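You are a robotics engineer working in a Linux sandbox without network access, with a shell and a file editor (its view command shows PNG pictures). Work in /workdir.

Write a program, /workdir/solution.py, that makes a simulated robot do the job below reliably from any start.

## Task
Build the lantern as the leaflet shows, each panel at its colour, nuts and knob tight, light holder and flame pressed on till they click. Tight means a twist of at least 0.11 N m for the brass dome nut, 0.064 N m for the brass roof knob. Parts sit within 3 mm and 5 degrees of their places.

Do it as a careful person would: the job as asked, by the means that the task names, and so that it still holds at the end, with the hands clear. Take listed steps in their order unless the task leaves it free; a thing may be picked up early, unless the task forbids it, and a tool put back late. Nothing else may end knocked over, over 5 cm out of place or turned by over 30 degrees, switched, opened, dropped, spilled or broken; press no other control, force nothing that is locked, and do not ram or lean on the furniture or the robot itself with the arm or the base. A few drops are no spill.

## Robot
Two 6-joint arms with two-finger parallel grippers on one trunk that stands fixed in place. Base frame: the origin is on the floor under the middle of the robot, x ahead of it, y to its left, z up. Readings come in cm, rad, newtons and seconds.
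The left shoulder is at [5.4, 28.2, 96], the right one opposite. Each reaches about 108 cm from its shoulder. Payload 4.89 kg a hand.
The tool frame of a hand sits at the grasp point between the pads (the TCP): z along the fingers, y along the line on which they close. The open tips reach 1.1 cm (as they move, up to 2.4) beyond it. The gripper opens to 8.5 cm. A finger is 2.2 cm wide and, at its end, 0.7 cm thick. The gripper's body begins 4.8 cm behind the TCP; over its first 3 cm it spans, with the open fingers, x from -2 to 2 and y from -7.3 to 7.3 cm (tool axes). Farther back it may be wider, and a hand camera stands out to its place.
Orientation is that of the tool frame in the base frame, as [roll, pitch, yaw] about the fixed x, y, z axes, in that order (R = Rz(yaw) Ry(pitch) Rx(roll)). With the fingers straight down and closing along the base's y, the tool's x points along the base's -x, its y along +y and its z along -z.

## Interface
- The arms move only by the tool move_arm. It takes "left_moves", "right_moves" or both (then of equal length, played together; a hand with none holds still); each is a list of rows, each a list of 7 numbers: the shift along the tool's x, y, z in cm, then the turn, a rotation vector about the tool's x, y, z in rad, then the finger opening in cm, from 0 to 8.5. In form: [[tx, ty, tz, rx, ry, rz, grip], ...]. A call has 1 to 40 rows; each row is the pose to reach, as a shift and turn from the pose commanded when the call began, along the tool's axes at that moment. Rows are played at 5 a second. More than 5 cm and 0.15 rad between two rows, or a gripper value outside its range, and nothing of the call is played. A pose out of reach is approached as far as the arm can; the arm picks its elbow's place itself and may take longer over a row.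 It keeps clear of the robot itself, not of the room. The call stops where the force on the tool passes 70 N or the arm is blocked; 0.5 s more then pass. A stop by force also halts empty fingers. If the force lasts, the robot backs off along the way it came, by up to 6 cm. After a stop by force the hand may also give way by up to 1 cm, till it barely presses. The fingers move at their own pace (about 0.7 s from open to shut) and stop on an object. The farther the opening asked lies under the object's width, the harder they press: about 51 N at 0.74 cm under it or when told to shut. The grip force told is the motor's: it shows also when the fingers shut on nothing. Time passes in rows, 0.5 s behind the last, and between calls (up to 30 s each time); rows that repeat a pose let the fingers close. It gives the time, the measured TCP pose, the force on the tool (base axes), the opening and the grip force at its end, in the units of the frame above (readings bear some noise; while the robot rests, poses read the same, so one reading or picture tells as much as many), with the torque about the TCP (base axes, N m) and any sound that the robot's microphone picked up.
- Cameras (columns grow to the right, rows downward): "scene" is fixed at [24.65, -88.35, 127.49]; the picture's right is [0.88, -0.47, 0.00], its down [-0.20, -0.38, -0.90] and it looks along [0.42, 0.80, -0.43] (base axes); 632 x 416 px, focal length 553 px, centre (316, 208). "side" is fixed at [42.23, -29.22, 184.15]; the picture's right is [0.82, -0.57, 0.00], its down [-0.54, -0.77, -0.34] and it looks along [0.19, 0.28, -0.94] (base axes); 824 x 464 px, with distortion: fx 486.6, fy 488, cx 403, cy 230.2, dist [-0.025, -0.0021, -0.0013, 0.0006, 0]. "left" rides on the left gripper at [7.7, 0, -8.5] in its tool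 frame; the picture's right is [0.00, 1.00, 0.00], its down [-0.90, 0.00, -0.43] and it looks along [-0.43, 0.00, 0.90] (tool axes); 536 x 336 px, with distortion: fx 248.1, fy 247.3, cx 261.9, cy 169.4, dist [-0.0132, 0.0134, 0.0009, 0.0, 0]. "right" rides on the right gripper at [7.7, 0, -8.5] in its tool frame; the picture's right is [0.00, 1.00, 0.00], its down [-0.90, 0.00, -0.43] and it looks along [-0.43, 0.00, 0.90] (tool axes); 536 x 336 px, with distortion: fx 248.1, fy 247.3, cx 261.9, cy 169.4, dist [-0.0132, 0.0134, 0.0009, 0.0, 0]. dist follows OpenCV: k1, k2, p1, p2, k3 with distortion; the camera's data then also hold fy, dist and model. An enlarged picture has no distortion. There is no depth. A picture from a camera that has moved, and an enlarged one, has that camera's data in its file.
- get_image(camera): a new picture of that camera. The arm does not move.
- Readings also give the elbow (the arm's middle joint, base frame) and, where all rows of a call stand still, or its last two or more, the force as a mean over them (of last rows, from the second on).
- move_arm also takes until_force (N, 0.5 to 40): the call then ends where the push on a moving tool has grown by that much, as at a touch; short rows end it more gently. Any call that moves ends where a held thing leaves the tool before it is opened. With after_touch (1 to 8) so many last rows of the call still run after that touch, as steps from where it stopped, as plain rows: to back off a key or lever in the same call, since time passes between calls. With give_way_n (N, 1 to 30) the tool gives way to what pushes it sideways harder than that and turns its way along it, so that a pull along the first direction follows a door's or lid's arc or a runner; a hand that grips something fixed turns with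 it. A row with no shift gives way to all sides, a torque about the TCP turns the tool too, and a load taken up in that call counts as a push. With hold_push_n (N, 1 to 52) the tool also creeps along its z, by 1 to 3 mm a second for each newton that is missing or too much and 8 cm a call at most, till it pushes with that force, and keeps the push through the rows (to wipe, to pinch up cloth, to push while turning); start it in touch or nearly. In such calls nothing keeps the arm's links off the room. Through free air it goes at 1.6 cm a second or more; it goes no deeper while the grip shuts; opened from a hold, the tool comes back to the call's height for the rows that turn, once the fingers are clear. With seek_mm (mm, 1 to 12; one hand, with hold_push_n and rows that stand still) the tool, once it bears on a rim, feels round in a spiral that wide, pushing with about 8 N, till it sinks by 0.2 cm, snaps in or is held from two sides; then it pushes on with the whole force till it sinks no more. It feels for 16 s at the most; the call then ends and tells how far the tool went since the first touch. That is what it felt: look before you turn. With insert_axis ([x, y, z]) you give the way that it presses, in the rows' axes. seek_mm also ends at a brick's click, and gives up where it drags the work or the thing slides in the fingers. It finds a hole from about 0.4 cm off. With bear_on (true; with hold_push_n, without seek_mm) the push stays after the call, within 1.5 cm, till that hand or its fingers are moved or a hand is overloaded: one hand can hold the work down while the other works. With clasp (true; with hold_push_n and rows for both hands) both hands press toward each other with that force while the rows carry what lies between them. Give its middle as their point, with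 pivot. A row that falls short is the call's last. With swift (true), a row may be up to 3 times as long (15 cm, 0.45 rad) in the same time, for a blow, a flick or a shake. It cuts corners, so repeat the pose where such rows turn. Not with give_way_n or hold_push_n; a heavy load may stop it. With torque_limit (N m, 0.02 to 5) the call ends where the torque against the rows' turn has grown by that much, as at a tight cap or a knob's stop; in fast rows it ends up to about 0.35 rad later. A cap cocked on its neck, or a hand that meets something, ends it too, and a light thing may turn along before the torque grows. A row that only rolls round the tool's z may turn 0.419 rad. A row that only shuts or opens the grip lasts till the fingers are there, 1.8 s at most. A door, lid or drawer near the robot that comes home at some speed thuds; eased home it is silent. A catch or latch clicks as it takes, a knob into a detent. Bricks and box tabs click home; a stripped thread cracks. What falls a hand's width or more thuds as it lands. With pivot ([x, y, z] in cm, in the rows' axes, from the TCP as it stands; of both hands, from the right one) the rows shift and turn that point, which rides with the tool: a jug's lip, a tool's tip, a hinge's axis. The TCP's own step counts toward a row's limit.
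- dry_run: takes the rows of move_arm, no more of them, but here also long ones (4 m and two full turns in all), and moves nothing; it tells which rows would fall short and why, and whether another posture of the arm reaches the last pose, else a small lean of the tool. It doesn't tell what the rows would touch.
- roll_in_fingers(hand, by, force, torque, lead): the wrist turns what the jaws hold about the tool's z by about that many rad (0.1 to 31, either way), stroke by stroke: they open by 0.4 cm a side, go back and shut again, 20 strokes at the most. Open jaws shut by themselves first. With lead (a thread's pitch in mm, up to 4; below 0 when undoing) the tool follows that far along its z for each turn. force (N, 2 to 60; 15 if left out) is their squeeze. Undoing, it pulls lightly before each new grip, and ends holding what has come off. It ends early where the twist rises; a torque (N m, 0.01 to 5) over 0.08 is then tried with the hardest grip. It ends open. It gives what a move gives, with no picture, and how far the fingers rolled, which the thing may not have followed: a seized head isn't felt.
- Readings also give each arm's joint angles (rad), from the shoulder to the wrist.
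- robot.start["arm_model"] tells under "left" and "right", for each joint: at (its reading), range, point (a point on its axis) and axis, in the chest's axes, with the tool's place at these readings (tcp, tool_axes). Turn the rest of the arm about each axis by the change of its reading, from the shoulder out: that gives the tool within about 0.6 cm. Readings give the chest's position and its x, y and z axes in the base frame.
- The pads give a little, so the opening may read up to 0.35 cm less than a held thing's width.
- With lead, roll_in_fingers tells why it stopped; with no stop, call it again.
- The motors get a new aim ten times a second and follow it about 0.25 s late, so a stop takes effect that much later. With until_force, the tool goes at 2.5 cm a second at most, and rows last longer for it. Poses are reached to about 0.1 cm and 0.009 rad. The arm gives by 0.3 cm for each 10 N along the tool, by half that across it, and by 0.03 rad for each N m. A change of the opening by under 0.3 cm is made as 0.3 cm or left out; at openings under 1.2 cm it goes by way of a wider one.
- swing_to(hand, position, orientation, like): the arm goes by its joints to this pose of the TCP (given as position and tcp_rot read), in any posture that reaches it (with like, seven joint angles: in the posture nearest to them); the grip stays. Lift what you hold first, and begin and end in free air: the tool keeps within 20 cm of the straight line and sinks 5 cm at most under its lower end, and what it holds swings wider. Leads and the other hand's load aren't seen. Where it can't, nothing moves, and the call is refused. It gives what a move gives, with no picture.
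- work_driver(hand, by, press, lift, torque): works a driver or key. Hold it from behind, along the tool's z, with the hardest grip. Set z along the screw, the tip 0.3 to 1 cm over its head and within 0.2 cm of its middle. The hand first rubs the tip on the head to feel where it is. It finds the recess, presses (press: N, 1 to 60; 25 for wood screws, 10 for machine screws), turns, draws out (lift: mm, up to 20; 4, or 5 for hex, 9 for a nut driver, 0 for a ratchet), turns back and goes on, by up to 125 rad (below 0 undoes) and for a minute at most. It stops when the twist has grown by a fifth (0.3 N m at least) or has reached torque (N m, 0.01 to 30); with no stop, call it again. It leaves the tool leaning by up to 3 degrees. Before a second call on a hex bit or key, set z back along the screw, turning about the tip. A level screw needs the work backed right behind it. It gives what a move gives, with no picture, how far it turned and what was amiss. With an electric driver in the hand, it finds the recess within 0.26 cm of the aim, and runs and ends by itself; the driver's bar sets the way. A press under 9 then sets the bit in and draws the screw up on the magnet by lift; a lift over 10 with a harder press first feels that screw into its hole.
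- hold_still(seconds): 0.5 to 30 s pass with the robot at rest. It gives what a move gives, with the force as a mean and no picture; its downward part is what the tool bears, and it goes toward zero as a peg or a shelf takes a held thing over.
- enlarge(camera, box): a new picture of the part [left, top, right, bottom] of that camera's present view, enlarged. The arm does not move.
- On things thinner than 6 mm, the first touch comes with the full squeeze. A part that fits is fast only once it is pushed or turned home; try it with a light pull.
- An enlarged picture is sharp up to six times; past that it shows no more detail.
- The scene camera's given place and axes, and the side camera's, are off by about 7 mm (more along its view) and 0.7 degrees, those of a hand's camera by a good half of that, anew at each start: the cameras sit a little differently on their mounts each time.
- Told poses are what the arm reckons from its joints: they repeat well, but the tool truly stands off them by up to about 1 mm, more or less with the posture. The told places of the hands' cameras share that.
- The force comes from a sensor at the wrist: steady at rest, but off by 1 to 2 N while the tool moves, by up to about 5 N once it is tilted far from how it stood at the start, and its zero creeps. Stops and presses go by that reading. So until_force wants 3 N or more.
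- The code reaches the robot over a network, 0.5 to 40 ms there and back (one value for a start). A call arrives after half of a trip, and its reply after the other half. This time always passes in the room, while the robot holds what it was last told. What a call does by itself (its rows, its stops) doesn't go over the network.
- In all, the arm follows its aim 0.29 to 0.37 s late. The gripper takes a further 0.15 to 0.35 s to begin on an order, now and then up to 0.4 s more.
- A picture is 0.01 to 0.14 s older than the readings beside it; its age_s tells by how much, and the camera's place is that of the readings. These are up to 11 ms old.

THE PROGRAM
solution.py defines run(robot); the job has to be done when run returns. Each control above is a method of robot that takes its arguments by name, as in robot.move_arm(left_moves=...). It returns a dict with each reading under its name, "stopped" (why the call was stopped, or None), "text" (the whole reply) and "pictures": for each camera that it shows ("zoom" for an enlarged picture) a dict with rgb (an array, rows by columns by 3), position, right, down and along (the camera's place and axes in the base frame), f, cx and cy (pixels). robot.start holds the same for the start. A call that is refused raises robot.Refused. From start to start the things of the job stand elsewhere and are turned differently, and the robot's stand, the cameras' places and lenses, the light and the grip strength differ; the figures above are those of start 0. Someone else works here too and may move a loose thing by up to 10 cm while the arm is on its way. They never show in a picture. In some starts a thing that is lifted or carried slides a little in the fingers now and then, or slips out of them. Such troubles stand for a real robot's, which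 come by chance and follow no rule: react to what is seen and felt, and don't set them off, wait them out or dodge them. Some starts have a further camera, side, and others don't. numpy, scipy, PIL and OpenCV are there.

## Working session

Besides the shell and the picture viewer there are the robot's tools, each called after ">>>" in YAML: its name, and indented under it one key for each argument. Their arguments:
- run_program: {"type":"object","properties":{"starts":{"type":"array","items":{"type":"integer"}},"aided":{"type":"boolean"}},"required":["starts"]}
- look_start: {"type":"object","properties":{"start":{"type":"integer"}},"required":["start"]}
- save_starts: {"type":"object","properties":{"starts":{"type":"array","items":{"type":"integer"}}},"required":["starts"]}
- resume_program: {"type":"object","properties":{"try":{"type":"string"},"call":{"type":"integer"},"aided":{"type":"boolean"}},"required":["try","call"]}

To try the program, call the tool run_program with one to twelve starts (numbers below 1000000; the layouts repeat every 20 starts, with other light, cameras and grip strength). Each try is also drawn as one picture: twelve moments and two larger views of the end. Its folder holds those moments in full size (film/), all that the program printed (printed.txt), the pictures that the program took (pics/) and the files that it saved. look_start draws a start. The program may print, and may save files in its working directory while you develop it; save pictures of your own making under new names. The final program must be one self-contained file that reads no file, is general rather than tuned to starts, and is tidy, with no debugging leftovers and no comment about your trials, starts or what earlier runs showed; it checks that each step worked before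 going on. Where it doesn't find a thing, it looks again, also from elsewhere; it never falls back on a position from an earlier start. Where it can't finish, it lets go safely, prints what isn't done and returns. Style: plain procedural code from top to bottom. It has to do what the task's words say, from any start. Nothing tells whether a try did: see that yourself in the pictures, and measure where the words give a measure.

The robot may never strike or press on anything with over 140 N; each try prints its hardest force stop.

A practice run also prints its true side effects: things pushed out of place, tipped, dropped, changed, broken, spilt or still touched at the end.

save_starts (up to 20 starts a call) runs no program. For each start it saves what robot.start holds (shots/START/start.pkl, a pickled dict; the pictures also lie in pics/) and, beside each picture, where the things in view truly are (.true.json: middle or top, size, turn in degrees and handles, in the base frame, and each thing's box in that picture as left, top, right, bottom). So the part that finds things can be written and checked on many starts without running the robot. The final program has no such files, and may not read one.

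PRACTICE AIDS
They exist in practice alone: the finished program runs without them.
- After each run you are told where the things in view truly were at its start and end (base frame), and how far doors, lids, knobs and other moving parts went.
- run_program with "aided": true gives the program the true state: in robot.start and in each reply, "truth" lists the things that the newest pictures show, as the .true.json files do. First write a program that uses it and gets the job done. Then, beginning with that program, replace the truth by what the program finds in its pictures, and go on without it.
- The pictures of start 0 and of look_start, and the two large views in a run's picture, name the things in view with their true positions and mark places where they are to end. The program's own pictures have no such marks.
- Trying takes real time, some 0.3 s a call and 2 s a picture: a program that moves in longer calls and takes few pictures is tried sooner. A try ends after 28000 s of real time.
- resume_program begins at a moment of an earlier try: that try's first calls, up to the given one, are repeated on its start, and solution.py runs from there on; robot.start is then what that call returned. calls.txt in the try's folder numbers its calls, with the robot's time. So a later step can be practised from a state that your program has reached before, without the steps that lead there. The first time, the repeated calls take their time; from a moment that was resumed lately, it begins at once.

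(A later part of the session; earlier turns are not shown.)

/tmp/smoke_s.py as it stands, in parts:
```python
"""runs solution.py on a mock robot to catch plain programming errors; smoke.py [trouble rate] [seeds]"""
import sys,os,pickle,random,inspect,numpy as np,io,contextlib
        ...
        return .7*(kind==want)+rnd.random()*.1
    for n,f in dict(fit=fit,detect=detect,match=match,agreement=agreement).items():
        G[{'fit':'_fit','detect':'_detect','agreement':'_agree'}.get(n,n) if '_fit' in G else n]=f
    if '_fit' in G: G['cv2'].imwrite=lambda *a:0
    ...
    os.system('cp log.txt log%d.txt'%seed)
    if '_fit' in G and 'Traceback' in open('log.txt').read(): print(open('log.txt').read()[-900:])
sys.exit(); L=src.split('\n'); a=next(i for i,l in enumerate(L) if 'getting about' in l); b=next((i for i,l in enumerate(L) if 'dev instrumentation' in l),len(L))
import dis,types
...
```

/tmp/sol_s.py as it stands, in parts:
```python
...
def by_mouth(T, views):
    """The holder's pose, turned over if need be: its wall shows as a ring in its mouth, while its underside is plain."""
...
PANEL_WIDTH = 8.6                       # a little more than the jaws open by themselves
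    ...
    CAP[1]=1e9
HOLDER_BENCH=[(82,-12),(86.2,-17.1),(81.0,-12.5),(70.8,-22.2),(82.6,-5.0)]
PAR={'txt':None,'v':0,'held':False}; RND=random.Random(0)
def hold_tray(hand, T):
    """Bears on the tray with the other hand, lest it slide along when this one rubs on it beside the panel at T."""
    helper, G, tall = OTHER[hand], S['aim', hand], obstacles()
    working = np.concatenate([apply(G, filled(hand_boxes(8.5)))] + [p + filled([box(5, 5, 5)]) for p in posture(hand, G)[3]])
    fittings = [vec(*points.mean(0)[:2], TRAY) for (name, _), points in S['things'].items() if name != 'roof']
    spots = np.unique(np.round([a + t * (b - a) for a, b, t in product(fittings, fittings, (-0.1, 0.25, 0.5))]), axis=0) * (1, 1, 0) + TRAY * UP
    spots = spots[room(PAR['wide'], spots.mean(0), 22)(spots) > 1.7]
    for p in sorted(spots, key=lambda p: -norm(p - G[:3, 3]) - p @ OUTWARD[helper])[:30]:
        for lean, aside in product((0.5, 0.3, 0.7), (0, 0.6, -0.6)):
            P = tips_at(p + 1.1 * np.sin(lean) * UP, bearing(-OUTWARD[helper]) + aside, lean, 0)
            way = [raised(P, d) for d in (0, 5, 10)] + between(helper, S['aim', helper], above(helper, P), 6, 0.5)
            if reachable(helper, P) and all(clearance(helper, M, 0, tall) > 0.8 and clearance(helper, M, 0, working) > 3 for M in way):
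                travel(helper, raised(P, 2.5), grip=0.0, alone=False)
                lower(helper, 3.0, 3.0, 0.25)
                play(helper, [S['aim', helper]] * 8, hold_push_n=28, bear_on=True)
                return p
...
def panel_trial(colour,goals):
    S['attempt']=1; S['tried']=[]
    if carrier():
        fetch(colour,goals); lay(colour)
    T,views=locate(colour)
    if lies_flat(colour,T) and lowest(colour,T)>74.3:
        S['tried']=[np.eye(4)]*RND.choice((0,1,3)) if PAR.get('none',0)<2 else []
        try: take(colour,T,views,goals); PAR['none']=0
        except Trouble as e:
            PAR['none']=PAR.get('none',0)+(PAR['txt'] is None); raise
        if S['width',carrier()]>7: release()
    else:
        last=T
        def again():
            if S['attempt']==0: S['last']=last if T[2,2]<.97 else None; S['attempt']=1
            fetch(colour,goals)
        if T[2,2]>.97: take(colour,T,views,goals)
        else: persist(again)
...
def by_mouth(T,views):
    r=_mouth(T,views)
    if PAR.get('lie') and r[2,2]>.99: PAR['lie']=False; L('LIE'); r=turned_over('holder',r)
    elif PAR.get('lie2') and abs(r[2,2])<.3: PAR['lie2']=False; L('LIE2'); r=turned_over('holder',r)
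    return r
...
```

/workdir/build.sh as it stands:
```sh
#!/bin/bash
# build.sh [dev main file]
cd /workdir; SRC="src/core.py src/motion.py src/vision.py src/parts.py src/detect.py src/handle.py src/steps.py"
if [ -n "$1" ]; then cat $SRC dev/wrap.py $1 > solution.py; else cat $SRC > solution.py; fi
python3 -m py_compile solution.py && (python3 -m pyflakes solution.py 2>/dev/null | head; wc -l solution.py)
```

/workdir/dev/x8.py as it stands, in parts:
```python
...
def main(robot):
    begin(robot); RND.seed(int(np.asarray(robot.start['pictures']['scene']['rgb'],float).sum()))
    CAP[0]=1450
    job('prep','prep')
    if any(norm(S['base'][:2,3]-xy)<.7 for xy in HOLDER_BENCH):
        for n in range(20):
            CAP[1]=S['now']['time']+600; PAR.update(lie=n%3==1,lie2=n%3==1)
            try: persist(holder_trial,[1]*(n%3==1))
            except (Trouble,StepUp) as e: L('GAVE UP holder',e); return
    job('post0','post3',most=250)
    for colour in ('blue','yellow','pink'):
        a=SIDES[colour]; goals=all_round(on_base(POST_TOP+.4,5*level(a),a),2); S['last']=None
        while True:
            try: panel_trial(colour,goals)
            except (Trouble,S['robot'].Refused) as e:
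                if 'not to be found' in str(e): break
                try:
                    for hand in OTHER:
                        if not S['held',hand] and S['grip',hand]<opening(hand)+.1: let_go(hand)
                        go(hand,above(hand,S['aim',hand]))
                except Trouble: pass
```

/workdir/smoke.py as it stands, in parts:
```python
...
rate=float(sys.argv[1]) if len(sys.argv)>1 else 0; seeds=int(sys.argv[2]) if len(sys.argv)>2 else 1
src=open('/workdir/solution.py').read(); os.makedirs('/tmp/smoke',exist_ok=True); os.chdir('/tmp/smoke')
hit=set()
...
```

```bash
cd /workdir && cat src/steps.py
```

```text
# ---------------------------------------------------------------- the lantern

SHOWS = 0.27                            # so much of a thing's outline has to show for it to count as seen


def on_base(z, xy=(0, 0, 0), yaw=0.0):
    return S['base'] @ frame(xy + z * UP, rz(yaw))


def post_place(a, z=BASE_FLOOR):
    """Pose of the post that is turned by a on the base, so that its grooves face its neighbours."""
    return on_base(z, rz(a) @ (-5, 5, 0), a)


def all_round(T, turns):
    return [T @ M for M in standing(turns)]


def record(kind, T):
    S['done'].append((kind, inv(S['base']) @ T))
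    S['built'] += [apply(inv(S['base']) @ T, piece) for piece in pieces_of(kind)]


def sight(wanted, hand='right'):
    """Measures things on the lantern, given as (kind, expected pose), from opposite sides. Gives (share, pose, views) for each."""
    targets = [(apply(T, POST_HEIGHT * UP), 2.2) if kind == 'post' else (middle(kind, T), size_of(kind) + 0.8) for kind, T in wanted]
    over = np.mean([point for point, _ in targets], 0)
    ahead = bearing(over - S['shoulder', hand])
    views = []
    for yaw in sorted((ahead + 1.4, ahead - 1.7), key=lambda a: abs(wrap(a - bearing(-S['aim', hand][:3, 0])))):
        travel(hand, above(hand, raised(down(over, yaw), 6)), grip=None if S['held', hand] else 8.5)
        views.append([look(hand, point, radius) for point, radius in targets])
    return [(*measure(kind, T, pair, FIRM if kind != 'post' else (0.3, 0.3, 0.15, 0.004, 0.004, 0.08)), pair)
            for (kind, T), pair in zip(wanted, zip(*views))]


def refined(*wanted, hand='right'):
    """The poses of things on the lantern: as they are seen, or else as they are expected."""
    return [P if share > SHOWS else T for (_, T), (share, P, _) in zip(wanted, sight(wanted, hand))]


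def rod_tops(corners):
    return [T[:3, 3] for T in refined(*[('rod', on_base(ROD_TOP, c)) for c in corners])]


def landmark():
    """The part that shows best where the lantern stands, and its height."""
    return ('top', POST_TOP) if any(kind == 'frame' for kind, _ in S['done']) else ('base', 0.0)


def find_lantern():
    """Measures anew where the lantern stands. Returns how far it has moved."""
    (kind, z), before = landmark(), S['base']
    (share, T, views), = sight([(kind, on_base(z))])
    if share < 0.6:
        searched, = sight([(kind, examine(kind, on_base(z), 11)[1])])
        tries = [(share + 0.1, T), measure(kind, on_base(z), views, LOOSE, COARSE), searched, (SHOWS + 0.1, on_base(z))]
        tries += [measure(kind, on_base(z, d * level(a)), views, FIRM) for d in (0.7, 1.4, 2.1) for a in SIDES.values()]
        T = max(tries, key=lambda t: t[0])[1]
    yaw = bearing(before[:3, 0])
    S['base'] = frame(vec(*T[:2, 3], before[2, 3]), rz(yaw + wrap(bearing(T[:3, 0]) - yaw, QUARTER)))
    return max(norm(apply(S['base'], c) - apply(before, c)) for c in CORNERS)


def seems_unmoved(hand):
    """A quick look at the lantern. Half of its outline would still fit if it had slid along two of its sides."""
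    kind, z = landmark()
    share, T = measure(kind, on_base(z), [look(hand, on_base(z)[:3, 3], 10)], FIRM)
    return share > (SHOWS if S['held', hand][0] == 'nut' else 0.62) and norm((T - on_base(z))[:2, 3]) < 0.4


def was_left_at(T):
    """Whether the part in question last left the fingers about over T."""
    return S['last'] is not None and not carrier() and norm((S['last'] - T)[:2, 3]) < 4


def is_there(kind, T, leeway=0.33):
    """Looks whether the part that last left the fingers sits at T."""
    share, P, views = sight([(kind, T)])[0] if was_left_at(T) else (0.0, T, None)
    if share < (0.42 if kind == 'light' else SHOWS):
        return False
    S['last'] = P = by_notches(P, views) if kind == 'post' else by_mouth(P, views) if kind == 'holder' else P
    miss = middle(kind, P) - middle(kind, T)
    square = kind not in ('post', 'frame', 'roof') or abs(wrap(bearing(P[:3, 0]) - bearing(T[:3, 0]))) < 0.3
    return square and norm(miss[:2]) < 0.45 and abs(miss[2]) < leeway and P[2, 2] > 0.997


def handiest(poses, width, hand='right'):
    """Of these tool poses, the one that leaves the hand and its wrist the most room."""
    tall = obstacles()
    poses = [G for G in poses if reachable(hand, G)]
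    if not poses:
        raise Trouble('the hand cannot get to the place on the lantern')
    return min(poses, key=lambda G: abs(posture(hand, G)[2]) - 0.3 * posture(hand, G)[0] - 3 * min(clearance(hand, G, width, tall), 2.5))


def hover(goals):
    """Brings the load to whichever of these poses, just over its seat, suits the hand best. Returns the tool's pose."""
    hand = carrier()
    kind, H = S['held', hand][0], check_hold(hand)
    G = handiest([raised(T @ inv(H), 2.5) for T in goals], opening(hand) + 1.2, hand)
    travel(hand, above(hand, G))
    if kind != 'frame' and not seems_unmoved(hand):
        if find_lantern() > 0.3:
            raise Trouble('the lantern has been moved')
        travel(hand, above(hand, G))
    G = bring(hand, raised(G, -2.5) @ H)
    if not is_ready(hand, *S['held', hand], goals):
        raise Trouble('the %s has slid in the fingers' % kind)
    short = lower(hand, 2.5)
    return raised(G, short + 0.4) if short > 0.2 else G


def enter(G, depth, push=3.0):
    """Lowers the load from G by depth. Where it lands on a rim, it pecks at places further and further round."""
    hand = carrier()
    kind, H = S['held', hand]
    spread, wide = (0.6 if kind in SIDES else 1, 1, 1), kind in ('frame', 'roof', *SIDES)
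    for k in range(25):
        far, twist = 0.06 * k ** 0.5, wide * wrap(1.5 * k + S['attempt'], 2.4)
        there = G @ H @ frame(far * np.cos(twist) * level(2.4 * k + S['attempt']) * spread, rz(far * np.sin(twist) / size_of(kind))) @ inv(H)
        go(hand, at_height(S['aim', hand], G[2, 3]), there)
        settle(hand, there)
        if lower(hand, S['aim', hand][2, 3] - G[2, 3] + depth, push, 0.12) < 0.2:
            return
    if kind in ('frame', 'roof'):
        set_down(hand)                  # it hides the lantern, which has to be measured anew
    raise Trouble('the %s does not go in' % kind)


def seat(T, inward=0.0):
    """Lowers the load until it rests, which should be at the height of T. If it stops short, it is wiggled."""
    hand = carrier()
    kind, H = S['held', hand]

    def left():
        return (tcp(hand) @ H)[2, 3] - T[2, 3]

    if left() > 2.0:
        lower(hand, left() - 1.5, 8.0, 0.45)
    towards = inward * unit((S['base'][:3, 3] - tcp(hand)[:3, 3]) * (1, 1, 0) + 1e-9)
    for twist in (0.0, 0.04, -0.08, 0.04):
        play(hand, [shifted(S['aim', hand], np.r_[towards + 0.1 * UP, 0, 0, twist * (kind == 'post')])] * 2)
        lower(hand, left() + 0.6, 5.0, 0.15)
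        if left() < 0.25:
            break
    if left() > 1.0 + 0.25 * np.ptp(corners_of(kind)[:, 2]):
        raise Trouble('the %s does not go down to its place' % kind)


def leave(kind, T):
    let_go('right')
    if not is_there(kind, T):
        raise Trouble('the %s does not sit at its place' % kind)


def press(T, width, pushes, turns=4):
    """Presses on the point T with the fingertips, harder and harder, till it clicks. Returns how far above T they end."""
    G = handiest([P @ tips_at((0, 0, 0), 0, 0, width) for P in all_round(T, turns)], width)
    travel('right', raised(G, 4.0), grip=width)
    settle('right', raised(G, 4.0))
    touched = lower('right', S['aim', 'right'][2, 3] - G[2, 3] + 0.6, 5.0, 0.2) > 0.2
    for push in pushes:
        if touched and tcp('right')[2, 3] - G[2, 3] > -1.4 and not S['clicked']:
            yielding = frame(0.015 * force('right') * (1, 1, 0)) @ S['aim', 'right']
            play('right', [yielding] * 10, hold_push_n=push)
    high = tcp('right')[2, 3] - G[2, 3]
    ease('right')
    if width:
        set_fingers('right', 1.6)       # lest they hold what has come between them
    go('right', raised(S['aim', 'right'], 2.0))
    return high


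def click_home(kind, T, top, width):
    if not S['clicked']:
        press(raised(T, top), width, (12, 22, 32, 42, 50))
    if not (S['clicked'] and is_there(kind, T)):
        raise Trouble('the %s does not click home' % kind)
    record(kind, T)


def put_holder():
    if not (S['clicked'] or is_there('holder', on_base(BASE_FLOOR + 0.1))):
        find_lantern()
        goals = all_round(on_base(2.8), 24)
        fetch('holder', goals)
        enter(hover(goals), 0.75, 10.0)
        lower('right', 0.8, 4.0, 0.15)
        let_go('right')
    click_home('holder', on_base(BASE_FLOOR), 0.5, 1.3)


def draw_near():
    """Slides the lantern, by the holder, as far as it takes for the right hand to reach over all four rods."""
    tops = [down(on_base(ROD_TOP + 13.5, c)[:3, 3]) for c in CORNERS]
    way = next((d for d in np.arange(0, 9, 0.5) if all(posture('right', frame((-d, 0, 0)) @ T)[0] > 0.7 for T in tops)), 9)
    if way > 0.5:
        width, height = GRIPS['holder']
        G = handiest([on_base(BASE_FLOOR) @ tips_at(height * UP, a, 0, width) for a in SIDES.values()], width + 1.2)
        travel('right', raised(G, 2.0), grip=width + 1.2)
        if lower('right', 2.0) > 0.3:
            raise Trouble('something is in the way of the fingers at the holder')
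        set_fingers('right', 0.0)
        go('right', frame((-way, 0, 0)) @ S['aim', 'right'], step=0.4)
        S['base'] = frame((-way, 0, 0)) @ S['base']
        set_fingers('right', width + 1.2)
        find_lantern()


def put_light():
    if not is_there('light', on_base(2.3)):
        goals = all_round(raised(flatten(*refined(('holder', on_base(BASE_FLOOR)))), 1.8), 24)
        fetch('light', goals)
        enter(hover(goals), 0.95)
        lower('right', 0.9, 4.0, 0.15)
        leave('light', on_base(2.3))
    record('light', on_base(2.3))


def put_flame():
    T = flatten(*refined(('light', on_base(2.3))))
    if not (S['clicked'] or is_there('flame', on_base(4.85))):
        goals = all_round(raised(T, 3.45), 24)
        fetch('flame', goals)
        enter(hover(goals), 0.85, 10.0)
        lower('right', 0.7, 4.0, 0.15)
        let_go('right')
    click_home('flame', frame(vec(*T[:2, 3], on_base(4.68)[2, 3]), S['base'][:3, :3]), 2.05, 0.7)


def put_post(a):
    if not is_there('post', post_place(a)):
        goals = [frame(rod_tops([rz(a) @ (-5, 5, 0)])[0] + 0.4 * UP, post_place(a)[:3, :3])]
        fetch('post', goals)
        enter(hover(goals), 1.2)
        seat(post_place(a), 0.05)
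        leave('post', post_place(a))
    record('post', post_place(a))


def grooves(hand, a):
    """The poses of a panel just over the grooves on the side that faces a. Each hand measures them for itself."""
    posts = refined(('post', post_place(a - QUARTER)), ('post', post_place(a + np.pi)), hand=hand)
    ends = apply(posts[0], (0.85, 0, POST_HEIGHT)), apply(posts[1], (0, -0.85, POST_HEIGHT))
    return all_round(frame((ends[0] + ends[1]) / 2 + 0.4 * UP, rz(bearing(ends[0] - ends[1]) - QUARTER)), 2)


def put_panel(colour):
    a = SIDES[colour]
    place = on_base(BASE_FLOOR, 5 * level(a), a)
    if not was_left_at(place):
        hands = [carrier()] if carrier() else [hand for hand in ('right', 'left') if posture(hand, down(place[:3, 3] + 20 * UP))[0] > -10]
        goals = {hand: grooves(hand, a) for hand in hands}
        fetch(colour, goals[hands[0]])
        enter(hover(goals.get(carrier()) or grooves(carrier(), a)), 1.2)
        seat(place)
        let_go(carrier())
    elif not is_there(colour, place, 0.6):
        S['last'] = frame(4.5 * level(bearing(place[:3, 0]))) @ place
        raise Trouble('the %s panel is not in its grooves' % colour)
    if abs(press(raised(place, PANEL_HEIGHT), 0.0, (10,), 2)) > 0.33:
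        S['last'] = frame(4.5 * level(bearing(place[:3, 0]))) @ place
        raise Trouble('the %s panel does not sit at its place' % colour)
    record(colour, place)


def square_posts():
    """Turns back any post that the panels have twisted, holding it by the strip of its top that is outside them."""
    for _ in range(3):
        find_lantern()
        posts = zip(SIDES.values(), refined(*[('post', post_place(a)) for a in SIDES.values()]))
        twisted = [(a, T) for a, T in posts if abs(wrap(bearing(T[:3, 0]) - bearing(post_place(a)[:3, 0]), QUARTER)) > 0.045]
        if not twisted:
            return
        for a, T in twisted:
            square = frame(T[:3, 3], post_place(a)[:3, :3])
            G = handiest([square @ tips_at((*xy, POST_HEIGHT - 1.0), yaw + b, 0, 2.2)
                          for xy, yaw in (((0, 1.55), QUARTER), ((-1.55, 0), 0)) for b in (0, np.pi)], 3.0)
            travel('right', raised(G, 3.5), grip=3.0)
            settle('right', raised(G, 3.5))
            if lower('right', 3.5) < 0.3:
                set_fingers('right', 2.0)
                set_fingers('right', 3.0)


def put_frame():
    if not is_there('frame', on_base(POST_TOP)):
        tops = np.array(rod_tops(CORNERS))
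        arms = (tops - tops.mean(0)) @ (1, 1j, 0) / (np.array(CORNERS) @ (1, 1j, 0))
        goals = all_round(frame(tops.mean(0) + 0.4 * UP, rz(np.angle(arms.mean()))), 4)
        fetch('frame', goals)
        enter(hover(goals), 1.2)
        seat(on_base(POST_TOP))
        leave('frame', on_base(POST_TOP))
    record('frame', on_base(POST_TOP))


def screw_on(kind, T, top, torque):
    """Sets a nut or knob on the thread that ends at top, and turns it down to T until it is tight."""
    width, height = GRIPS[kind]
    seated = frame(vec(*top[:2], T[2, 3])) @ tips_at((height + 0.05) * UP, 0, 0, width)
    if is_there(kind, raised(T, 0.25), 0.5):
        G = handiest([shifted(seated, (0, 0, 0.25, 0, 0, a)) for a in np.arange(12) * np.pi / 6], width + 1.2)
        travel('right', raised(G, 2.5), grip=width + 1.2)
        lower('right', 2.5)
    else:
        goals = all_round(frame(top + 0.4 * UP), 12)
        fetch(kind, goals)
        settle('right', hover(goals))
        lower('right', 1.6, 3.0, 0.1)
        part_with('right')
    for _ in range(7):
        before = tcp('right')
        reply = note(S['robot'].roll_in_fingers(hand='right', by=13, force=15, torque=torque, lead=0.8))
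        S['aim', 'right'], S['grip', 'right'] = tcp('right'), opening('right')
        if reply['stopped']:
            break
        lower('right', tcp('right')[2, 3] - max(before[2, 3] - 0.16, seated[2, 3]), 3.0, 0.1)
        settle('right', before)
    if 'torque asked for' not in (reply['stopped'] or '') or not is_there(kind, T):
        raise Trouble('the %s does not go tight' % kind)
    record(kind, T)


def put_nut(corner):
    screw_on('nut', on_base(FRAME_TOP, corner), rod_tops([corner])[0], 0.16)


def put_roof():
    if not is_there('roof', on_base(ROOF_FOOT)):
        goals = all_round(raised(flatten(*refined(('frame', on_base(POST_TOP)))), 1.4), 4)
        fetch('roof', goals)
        enter(hover(goals), 0.95, 5.0)
        seat(on_base(ROOF_FOOT))
        leave('roof', on_base(ROOF_FOOT))
    record('roof', on_base(ROOF_FOOT))


def put_knob():
    screw_on('knob', on_base(ROOF_FOOT + 3.96), refined(('roof', on_base(ROOF_FOOT)))[0][:3, 3] + 4.85 * UP, 0.1)


# ---------------------------------------------------------------- the job

def back_off():
    """Opens empty fingers and lifts the hands. If both are empty, the lantern is measured anew, as it may have been pushed."""
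    for hand in ('right', 'left'):
        if not S['held', hand] and S['grip', hand] < opening(hand) + 0.1:
            let_go(hand)
        go(hand, above(hand, S['aim', hand]))
    if 'leaflet' in S and not carrier():
        find_lantern()


def persist(step, *arguments):
    """Does a step. When it goes wrong, the hands back off and it begins again from where things now are."""
    S.update(last=None, tried=[], clicked=False)
    troubles = []
    while len(troubles) < 16 and sum('not to be found' in trouble for trouble in troubles) < 2:
        S['attempt'] = len(troubles)
        try:
            if troubles:
                print('Trying again at %d s, as %s.' % (S['now']['time'], troubles[-1]))
                back_off()
            return step(*arguments)
        except (Trouble, S['robot'].Refused) as trouble:
            troubles.append(str(trouble))
    raise Trouble(troubles[-1])


def get_bearings():
    S['base'] = calibrate('right', 'base')
    S['leaflet'] = S['base'][:3, 3] + (14.5, 0, 0)
    take_stock(survey(*lookouts('roof')[0]), ['roof'])
    calibrate('left', 'post', S['base'][2, 3] + TRAY - TABLE)
    take_stock(survey(*lookouts('post')[0]), ['post', *SIDES])


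def stand_clear():
    """Puts down whatever a hand still holds, and takes both hands away from the lantern."""
    if carrier() and S['width', carrier()] > 7:
        hand_over(carrier(), [])
    if carrier():
        set_down(carrier())
    park('left')
    park('right')


JOB = [('finding the base', get_bearings), ('light holder', put_holder), ('drawing the base near', draw_near),
       ('tea light', put_light), ('flame', put_flame),
       *[('post', put_post, a) for a in (-QUARTER, np.pi, 0.0, QUARTER)],
       *[(colour + ' panel', put_panel, colour) for colour in ('blue', 'yellow', 'pink', 'green')],
       ('squaring the posts', square_posts), ('top frame', put_frame),
       *[('nut', put_nut, CORNERS[k]) for k in (0, 3, 1, 2)], ('roof', put_roof), ('knob', put_knob)]


def run(robot):
    begin(robot)
    for number, (_, step, *arguments) in enumerate(JOB):
        try:
            persist(step, *arguments)
        except Trouble as trouble:
            print('Stopped: %s. Not done: %s.' % (trouble, ', '.join(name for name, *_ in JOB[number:])))
            break
    else:
        print('The lantern is built.')
    try:
        persist(stand_clear)
    except Trouble as trouble:
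        print('The hands could not be taken away: %s.' % trouble)
```

```bash
cd /workdir && python3 - <<'E'
s=open('smoke.py').read()
s=s.replace("    for n,f in dict(fit=fit","    real_mouth=G.get('_mouth',G['by_mouth'])\n    def by_mouth(T,views):\n        real_mouth(T,views); return G['turned_over']('holder',T) if rnd.random()<.15 else G['flatten'](T) if T[2,2]>.1 else T\n    for n,f in dict(by_mouth=by_mouth,fit=fit").replace("{'fit':'_fit',","{'by_mouth':'_mouth','fit':'_fit',")
open('smoke.py','w').write(s)
E
sed "s#/workdir/solution.py#/tmp/sol_s.py#; s#^L=src.split#sys.exit(); L=src.split#; s#^    if '_fit' in G and 'Traceback'#    os.system('cp log.txt log%d.txt'%seed)\n    if '_fit' in G and 'Traceback'#" smoke.py > /tmp/smoke_s.py; sed -i 's/lowest(colour,T)>74.3:/lowest(colour,T)>73.3:/' /tmp/sol_s.py; timeout 280 python3 -u /tmp/smoke_s.py 0.0 2; for i in 0 1; do grep -E "TRIAL|LAID|HOLD|released|DROPPED|LIE|RECOV|GAVE|!!" /tmp/smoke/log$i.txt | cut -c1-170 | head -24; done
```

```text
TIME UP
calls 701 cpu 12 real 12
Trying again at 75 s, as dropped.
Trying again at 241 s, as dropped.
Trying again at 336 s, as dropped.
Trying again at 473 s, as dropped.
Trying again at 544 s, as dropped.
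Trying again at 663 s, as dropped.
TIME UP
calls 702 cpu 23 real 11
 224  224.0 TRIAL table v1 l z0 73.87 rest 0 along 3 | w 8.50 8.50 lat 0 tips [73.95 73.78] other 0 => OK w 8.60
 228  228.0 released w 8.50
 300  300.0 LAID blue [72.68 12.13 75.  ]
 319  319.0 TRIAL table v2 l z0 73.87 rest 0 along -0 | w 8.50 8.50 lat 0 tips [73.95 73.78] other 0 => OK w 8.60
 323  323.0 released w 8.50
 378  378.0 LAID blue [72.66 12.73 75.  ]
 433  433.0 LAID blue [72.21 12.58 75.  ]
 445  444.0 HOLD TRAY None
 454  454.0 TRIAL table v1 l z0 73.87 rest 0 along -0 | w 8.50 8.50 lat 0 tips [73.95 73.78] other 0 => OK w 8.60
 458  458.0 released w 8.50
 481  481.0 TRIAL table v1 l z0 73.87 rest 0 along -0 | w 8.50 8.50 lat 0 tips [73.95 73.78] other 0 => OK w 8.60
 516  516.0 LAID blue [72.45 13.12 75.  ]
 532  531.0 HOLD TRAY None
 541  541.0 TRIAL table v4 l z0 73.87 rest 0 along -0 | w 8.50 8.50 lat 0 tips [73.95 73.78] other 0 => OK w 8.60
 576  576.0 LAID blue [71.36 12.37 75.  ]
 629  629.0 LAID blue [71.78 13.14 75.  ]
 641  640.0 HOLD TRAY None
 650  650.0 TRIAL table v1 l z0 73.87 rest 0 along -0 | w 8.50 8.50 lat 0 tips [73.95 73.78] other 0 => OK w 8.60
 654  654.0 released w 8.50
 673  673.0 TRIAL table v2 l z0 73.87 rest 0 along -0 | w 8.50 8.50 lat 0 tips [73.95 73.78] other 0 => OK w 8.60
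 677  677.0 released w 8.50
 701  701.0 !! TIME UP
  75   75.0 DROPPED holder [ 76.63 -31.33  81.39]
 145  144.0 RECOVERED holder attempt 1
 159  158.0 LIE
 191  190.0 RECOVERED holder attempt 0
 241  241.0 DROPPED holder [ 71.3  -30.12  82.88]
 264  263.0 RECOVERED holder attempt 1
 336  336.0 DROPPED holder [ 69.72 -25.33  87.47]
 381  380.0 RECOVERED holder attempt 1
 395  394.0 LIE
 419  418.0 LIE2
 449  448.0 RECOVERED holder attempt 0
 473  473.0 DROPPED holder [ 75.82 -33.06  79.68]
 496  495.0 RECOVERED holder attempt 1
 544  544.0 DROPPED holder [ 76.91 -33.6   81.28]
 591  590.0 RECOVERED holder attempt 1
 605  604.0 LIE
 637  636.0 RECOVERED holder attempt 0
 663  663.0 DROPPED holder [ 78.07 -28.5   87.64]
 702  702.0 !! TIME UP
```

```bash
cd /workdir && grep -n -A32 "^def room" src/detect.py; sed -i "s/    spots = spots\[room(PAR\['wide'\], spots.mean(0), 22)(spots) > 1.7\]/    L('HOLD spots',len(spots),G[:3,3],fittings)/" /tmp/sol_s.py;  timeout 280 python3 -u /tmp/smoke_s.py 0.0 1; grep -E "TRIAL|HOLD|GAVE|!!" /tmp/smoke/log0.txt | cut -c1-400 | head -24
```

```text
185:def room(view, centre, half, own=None):
186-    """A function that gives, for points near centre, the distance to anything in the view that is not bare top."""
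187-    grain = half / 80
188-    grid = ground(centre, half, grain, centre[2])
189-    uv, valid = seen(view, grid)
190-    light, u, v = cv2.split(sample(tints(view) - S['grey', view['camera']], uv))
191-    taken = (np.hypot(u, v) > 0.17) | (light > 0.3) | (valid == 0)
192-    if own is not None:
193-        mine = paint(view['open'].shape, [project(view, apply(own[1], piece)) for piece in pieces_of(own[0])])
194-        taken &= cv2.dilate(sample(mine, uv), np.ones((5, 5), np.uint8)) == 0
195-    taken = cv2.morphologyEx(taken.astype(np.uint8), cv2.MORPH_OPEN, np.ones((2, 2), np.uint8))
196-    taken |= paint(taken.shape, [(piece - grid[0, 0])[:, :2] / grain for piece in S['things'].values()])      # some are too grey to show
197-    distance = cv2.distanceTransform(1 - taken, cv2.DIST_L2, 5) - cv2.distanceTransform(taken, cv2.DIST_L2, 5)
198-    return lambda points: grain * sample(distance, (points[None, :, :2] - grid[0, 0, :2]) / grain)[0]
TIME UP
calls 701 cpu 13 real 13
 224  224.0 TRIAL table v1 l z0 73.87 rest 0 along 3 | w 8.50 8.50 lat 0 tips [73.95 73.78] other 0 => OK w 8.60
 319  319.0 TRIAL table v2 l z0 73.87 rest 0 along -0 | w 8.50 8.50 lat 0 tips [73.95 73.78] other 0 => OK w 8.60
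 445  444.0 HOLD spots 42 [72.48 12.98 76.8 ] [array([69. , 29. , 74.6]), array([76. , 29. , 74.6]), array([62. , 29. , 74.6]), array([64. , 13. , 74.6]), array([82. , 29. , 74.6])]
 445  444.0 HOLD TRAY None
 454  454.0 TRIAL table v1 l z0 73.87 rest 0 along -0 | w 8.50 8.50 lat 0 tips [73.95 73.78] other 0 => OK w 8.60
 481  481.0 TRIAL table v1 l z0 73.87 rest 0 along -0 | w 8.50 8.50 lat 0 tips [73.95 73.78] other 0 => OK w 8.60
 532  531.0 HOLD spots 42 [71.37 13.36 76.8 ] [array([69. , 29. , 74.6]), array([76. , 29. , 74.6]), array([62. , 29. , 74.6]), array([64. , 13. , 74.6]), array([82. , 29. , 74.6])]
 532  531.0 HOLD TRAY None
 541  541.0 TRIAL table v4 l z0 73.87 rest 0 along -0 | w 8.50 8.50 lat 0 tips [73.95 73.78] other 0 => OK w 8.60
 641  640.0 HOLD spots 42 [71.07 12.8  76.8 ] [array([69. , 29. , 74.6]), array([76. , 29. , 74.6]), array([62. , 29. , 74.6]), array([64. , 13. , 74.6]), array([82. , 29. , 74.6])]
 641  640.0 HOLD TRAY None
 650  650.0 TRIAL table v1 l z0 73.87 rest 0 along -0 | w 8.50 8.50 lat 0 tips [73.95 73.78] other 0 => OK w 8.60
 673  673.0 TRIAL table v2 l z0 73.87 rest 0 along -0 | w 8.50 8.50 lat 0 tips [73.95 73.78] other 0 => OK w 8.60
 701  701.0 !! TIME UP
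```

```bash
cd /workdir && cat >> dev/x8.py <<'E'
_detour=detour
def detour(hand,kind,H,width,goals): return _detour(hand,kind,H,width,goals)+4*(PAR['v']==3 and hand=='left' and width==PANEL_WIDTH)
E
./build.sh dev/x8.py; sed 's/HOLDER_BENCH=\[/HOLDER_BENCH=[(82,-12),/; s/CAP\[0\]=1450/CAP[0]=900/; s/lowest(colour,T)>74.3:/lowest(colour,T)>73.3:/' solution.py > /tmp/sol_s.py; timeout 280 python3 -u /tmp/smoke_s.py 0.0 1; grep -E "TRIAL|HOLD|GAVE|!!|bear" /tmp/smoke/log0.txt | cut -c1-200 | head -24
```

```text
2356 solution.py
TIME UP
calls 902 cpu 14 real 14
   0    0.0 get_bearings
 224  224.0 TRIAL table v1 l z0 73.87 rest 0 along 3 | w 8.50 8.50 lat 0 tips [73.95 73.78] other 0 => OK w 8.60
 319  319.0 TRIAL table v2 l z0 73.87 rest 0 along -0 | w 8.50 8.50 lat 0 tips [73.95 73.78] other 0 => OK w 8.60
 448  448.0    move l {'hold_push_n': 28, 'bear_on': True} [84.   31.7  76.68] F [0 0 0] w 0.0 | heard: snap
 448  448.0 HOLD TRAY [84.  31.  74.6]
 456  456.0 TRIAL table v3 r z0 73.87 rest 0 along -0 | w 8.50 8.50 lat 0 tips [73.95 73.78] other 0 => OK w 8.60
 485  485.0 TRIAL table v2 l z0 73.87 rest 0 along -0 | w 8.50 8.50 lat 0 tips [73.95 73.78] other 0 => OK w 8.60
 544  544.0 TRIAL table v2 l z0 73.87 rest 0 along -0 | w 8.50 8.50 lat 0 tips [73.95 73.78] other 0 => OK w 8.60
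 729  729.0 TRIAL table v2 l z0 73.87 rest 0 along -0 | w 8.50 8.50 lat 0 tips [73.95 73.78] other 0 => OK w 8.60
 835  835.0    move l {'hold_push_n': 28, 'bear_on': True} [84.   31.7  76.68] F [0 0 0] w 0.0 | heard: snap
 835  835.0 HOLD TRAY [84.  31.  74.6]
 843  843.0 TRIAL table v3 r z0 73.87 rest 0 along -0 | w 8.50 8.50 lat 0 tips [73.95 73.78] other 0 => OK w 8.60
 902  902.0 !! TIME UP
```

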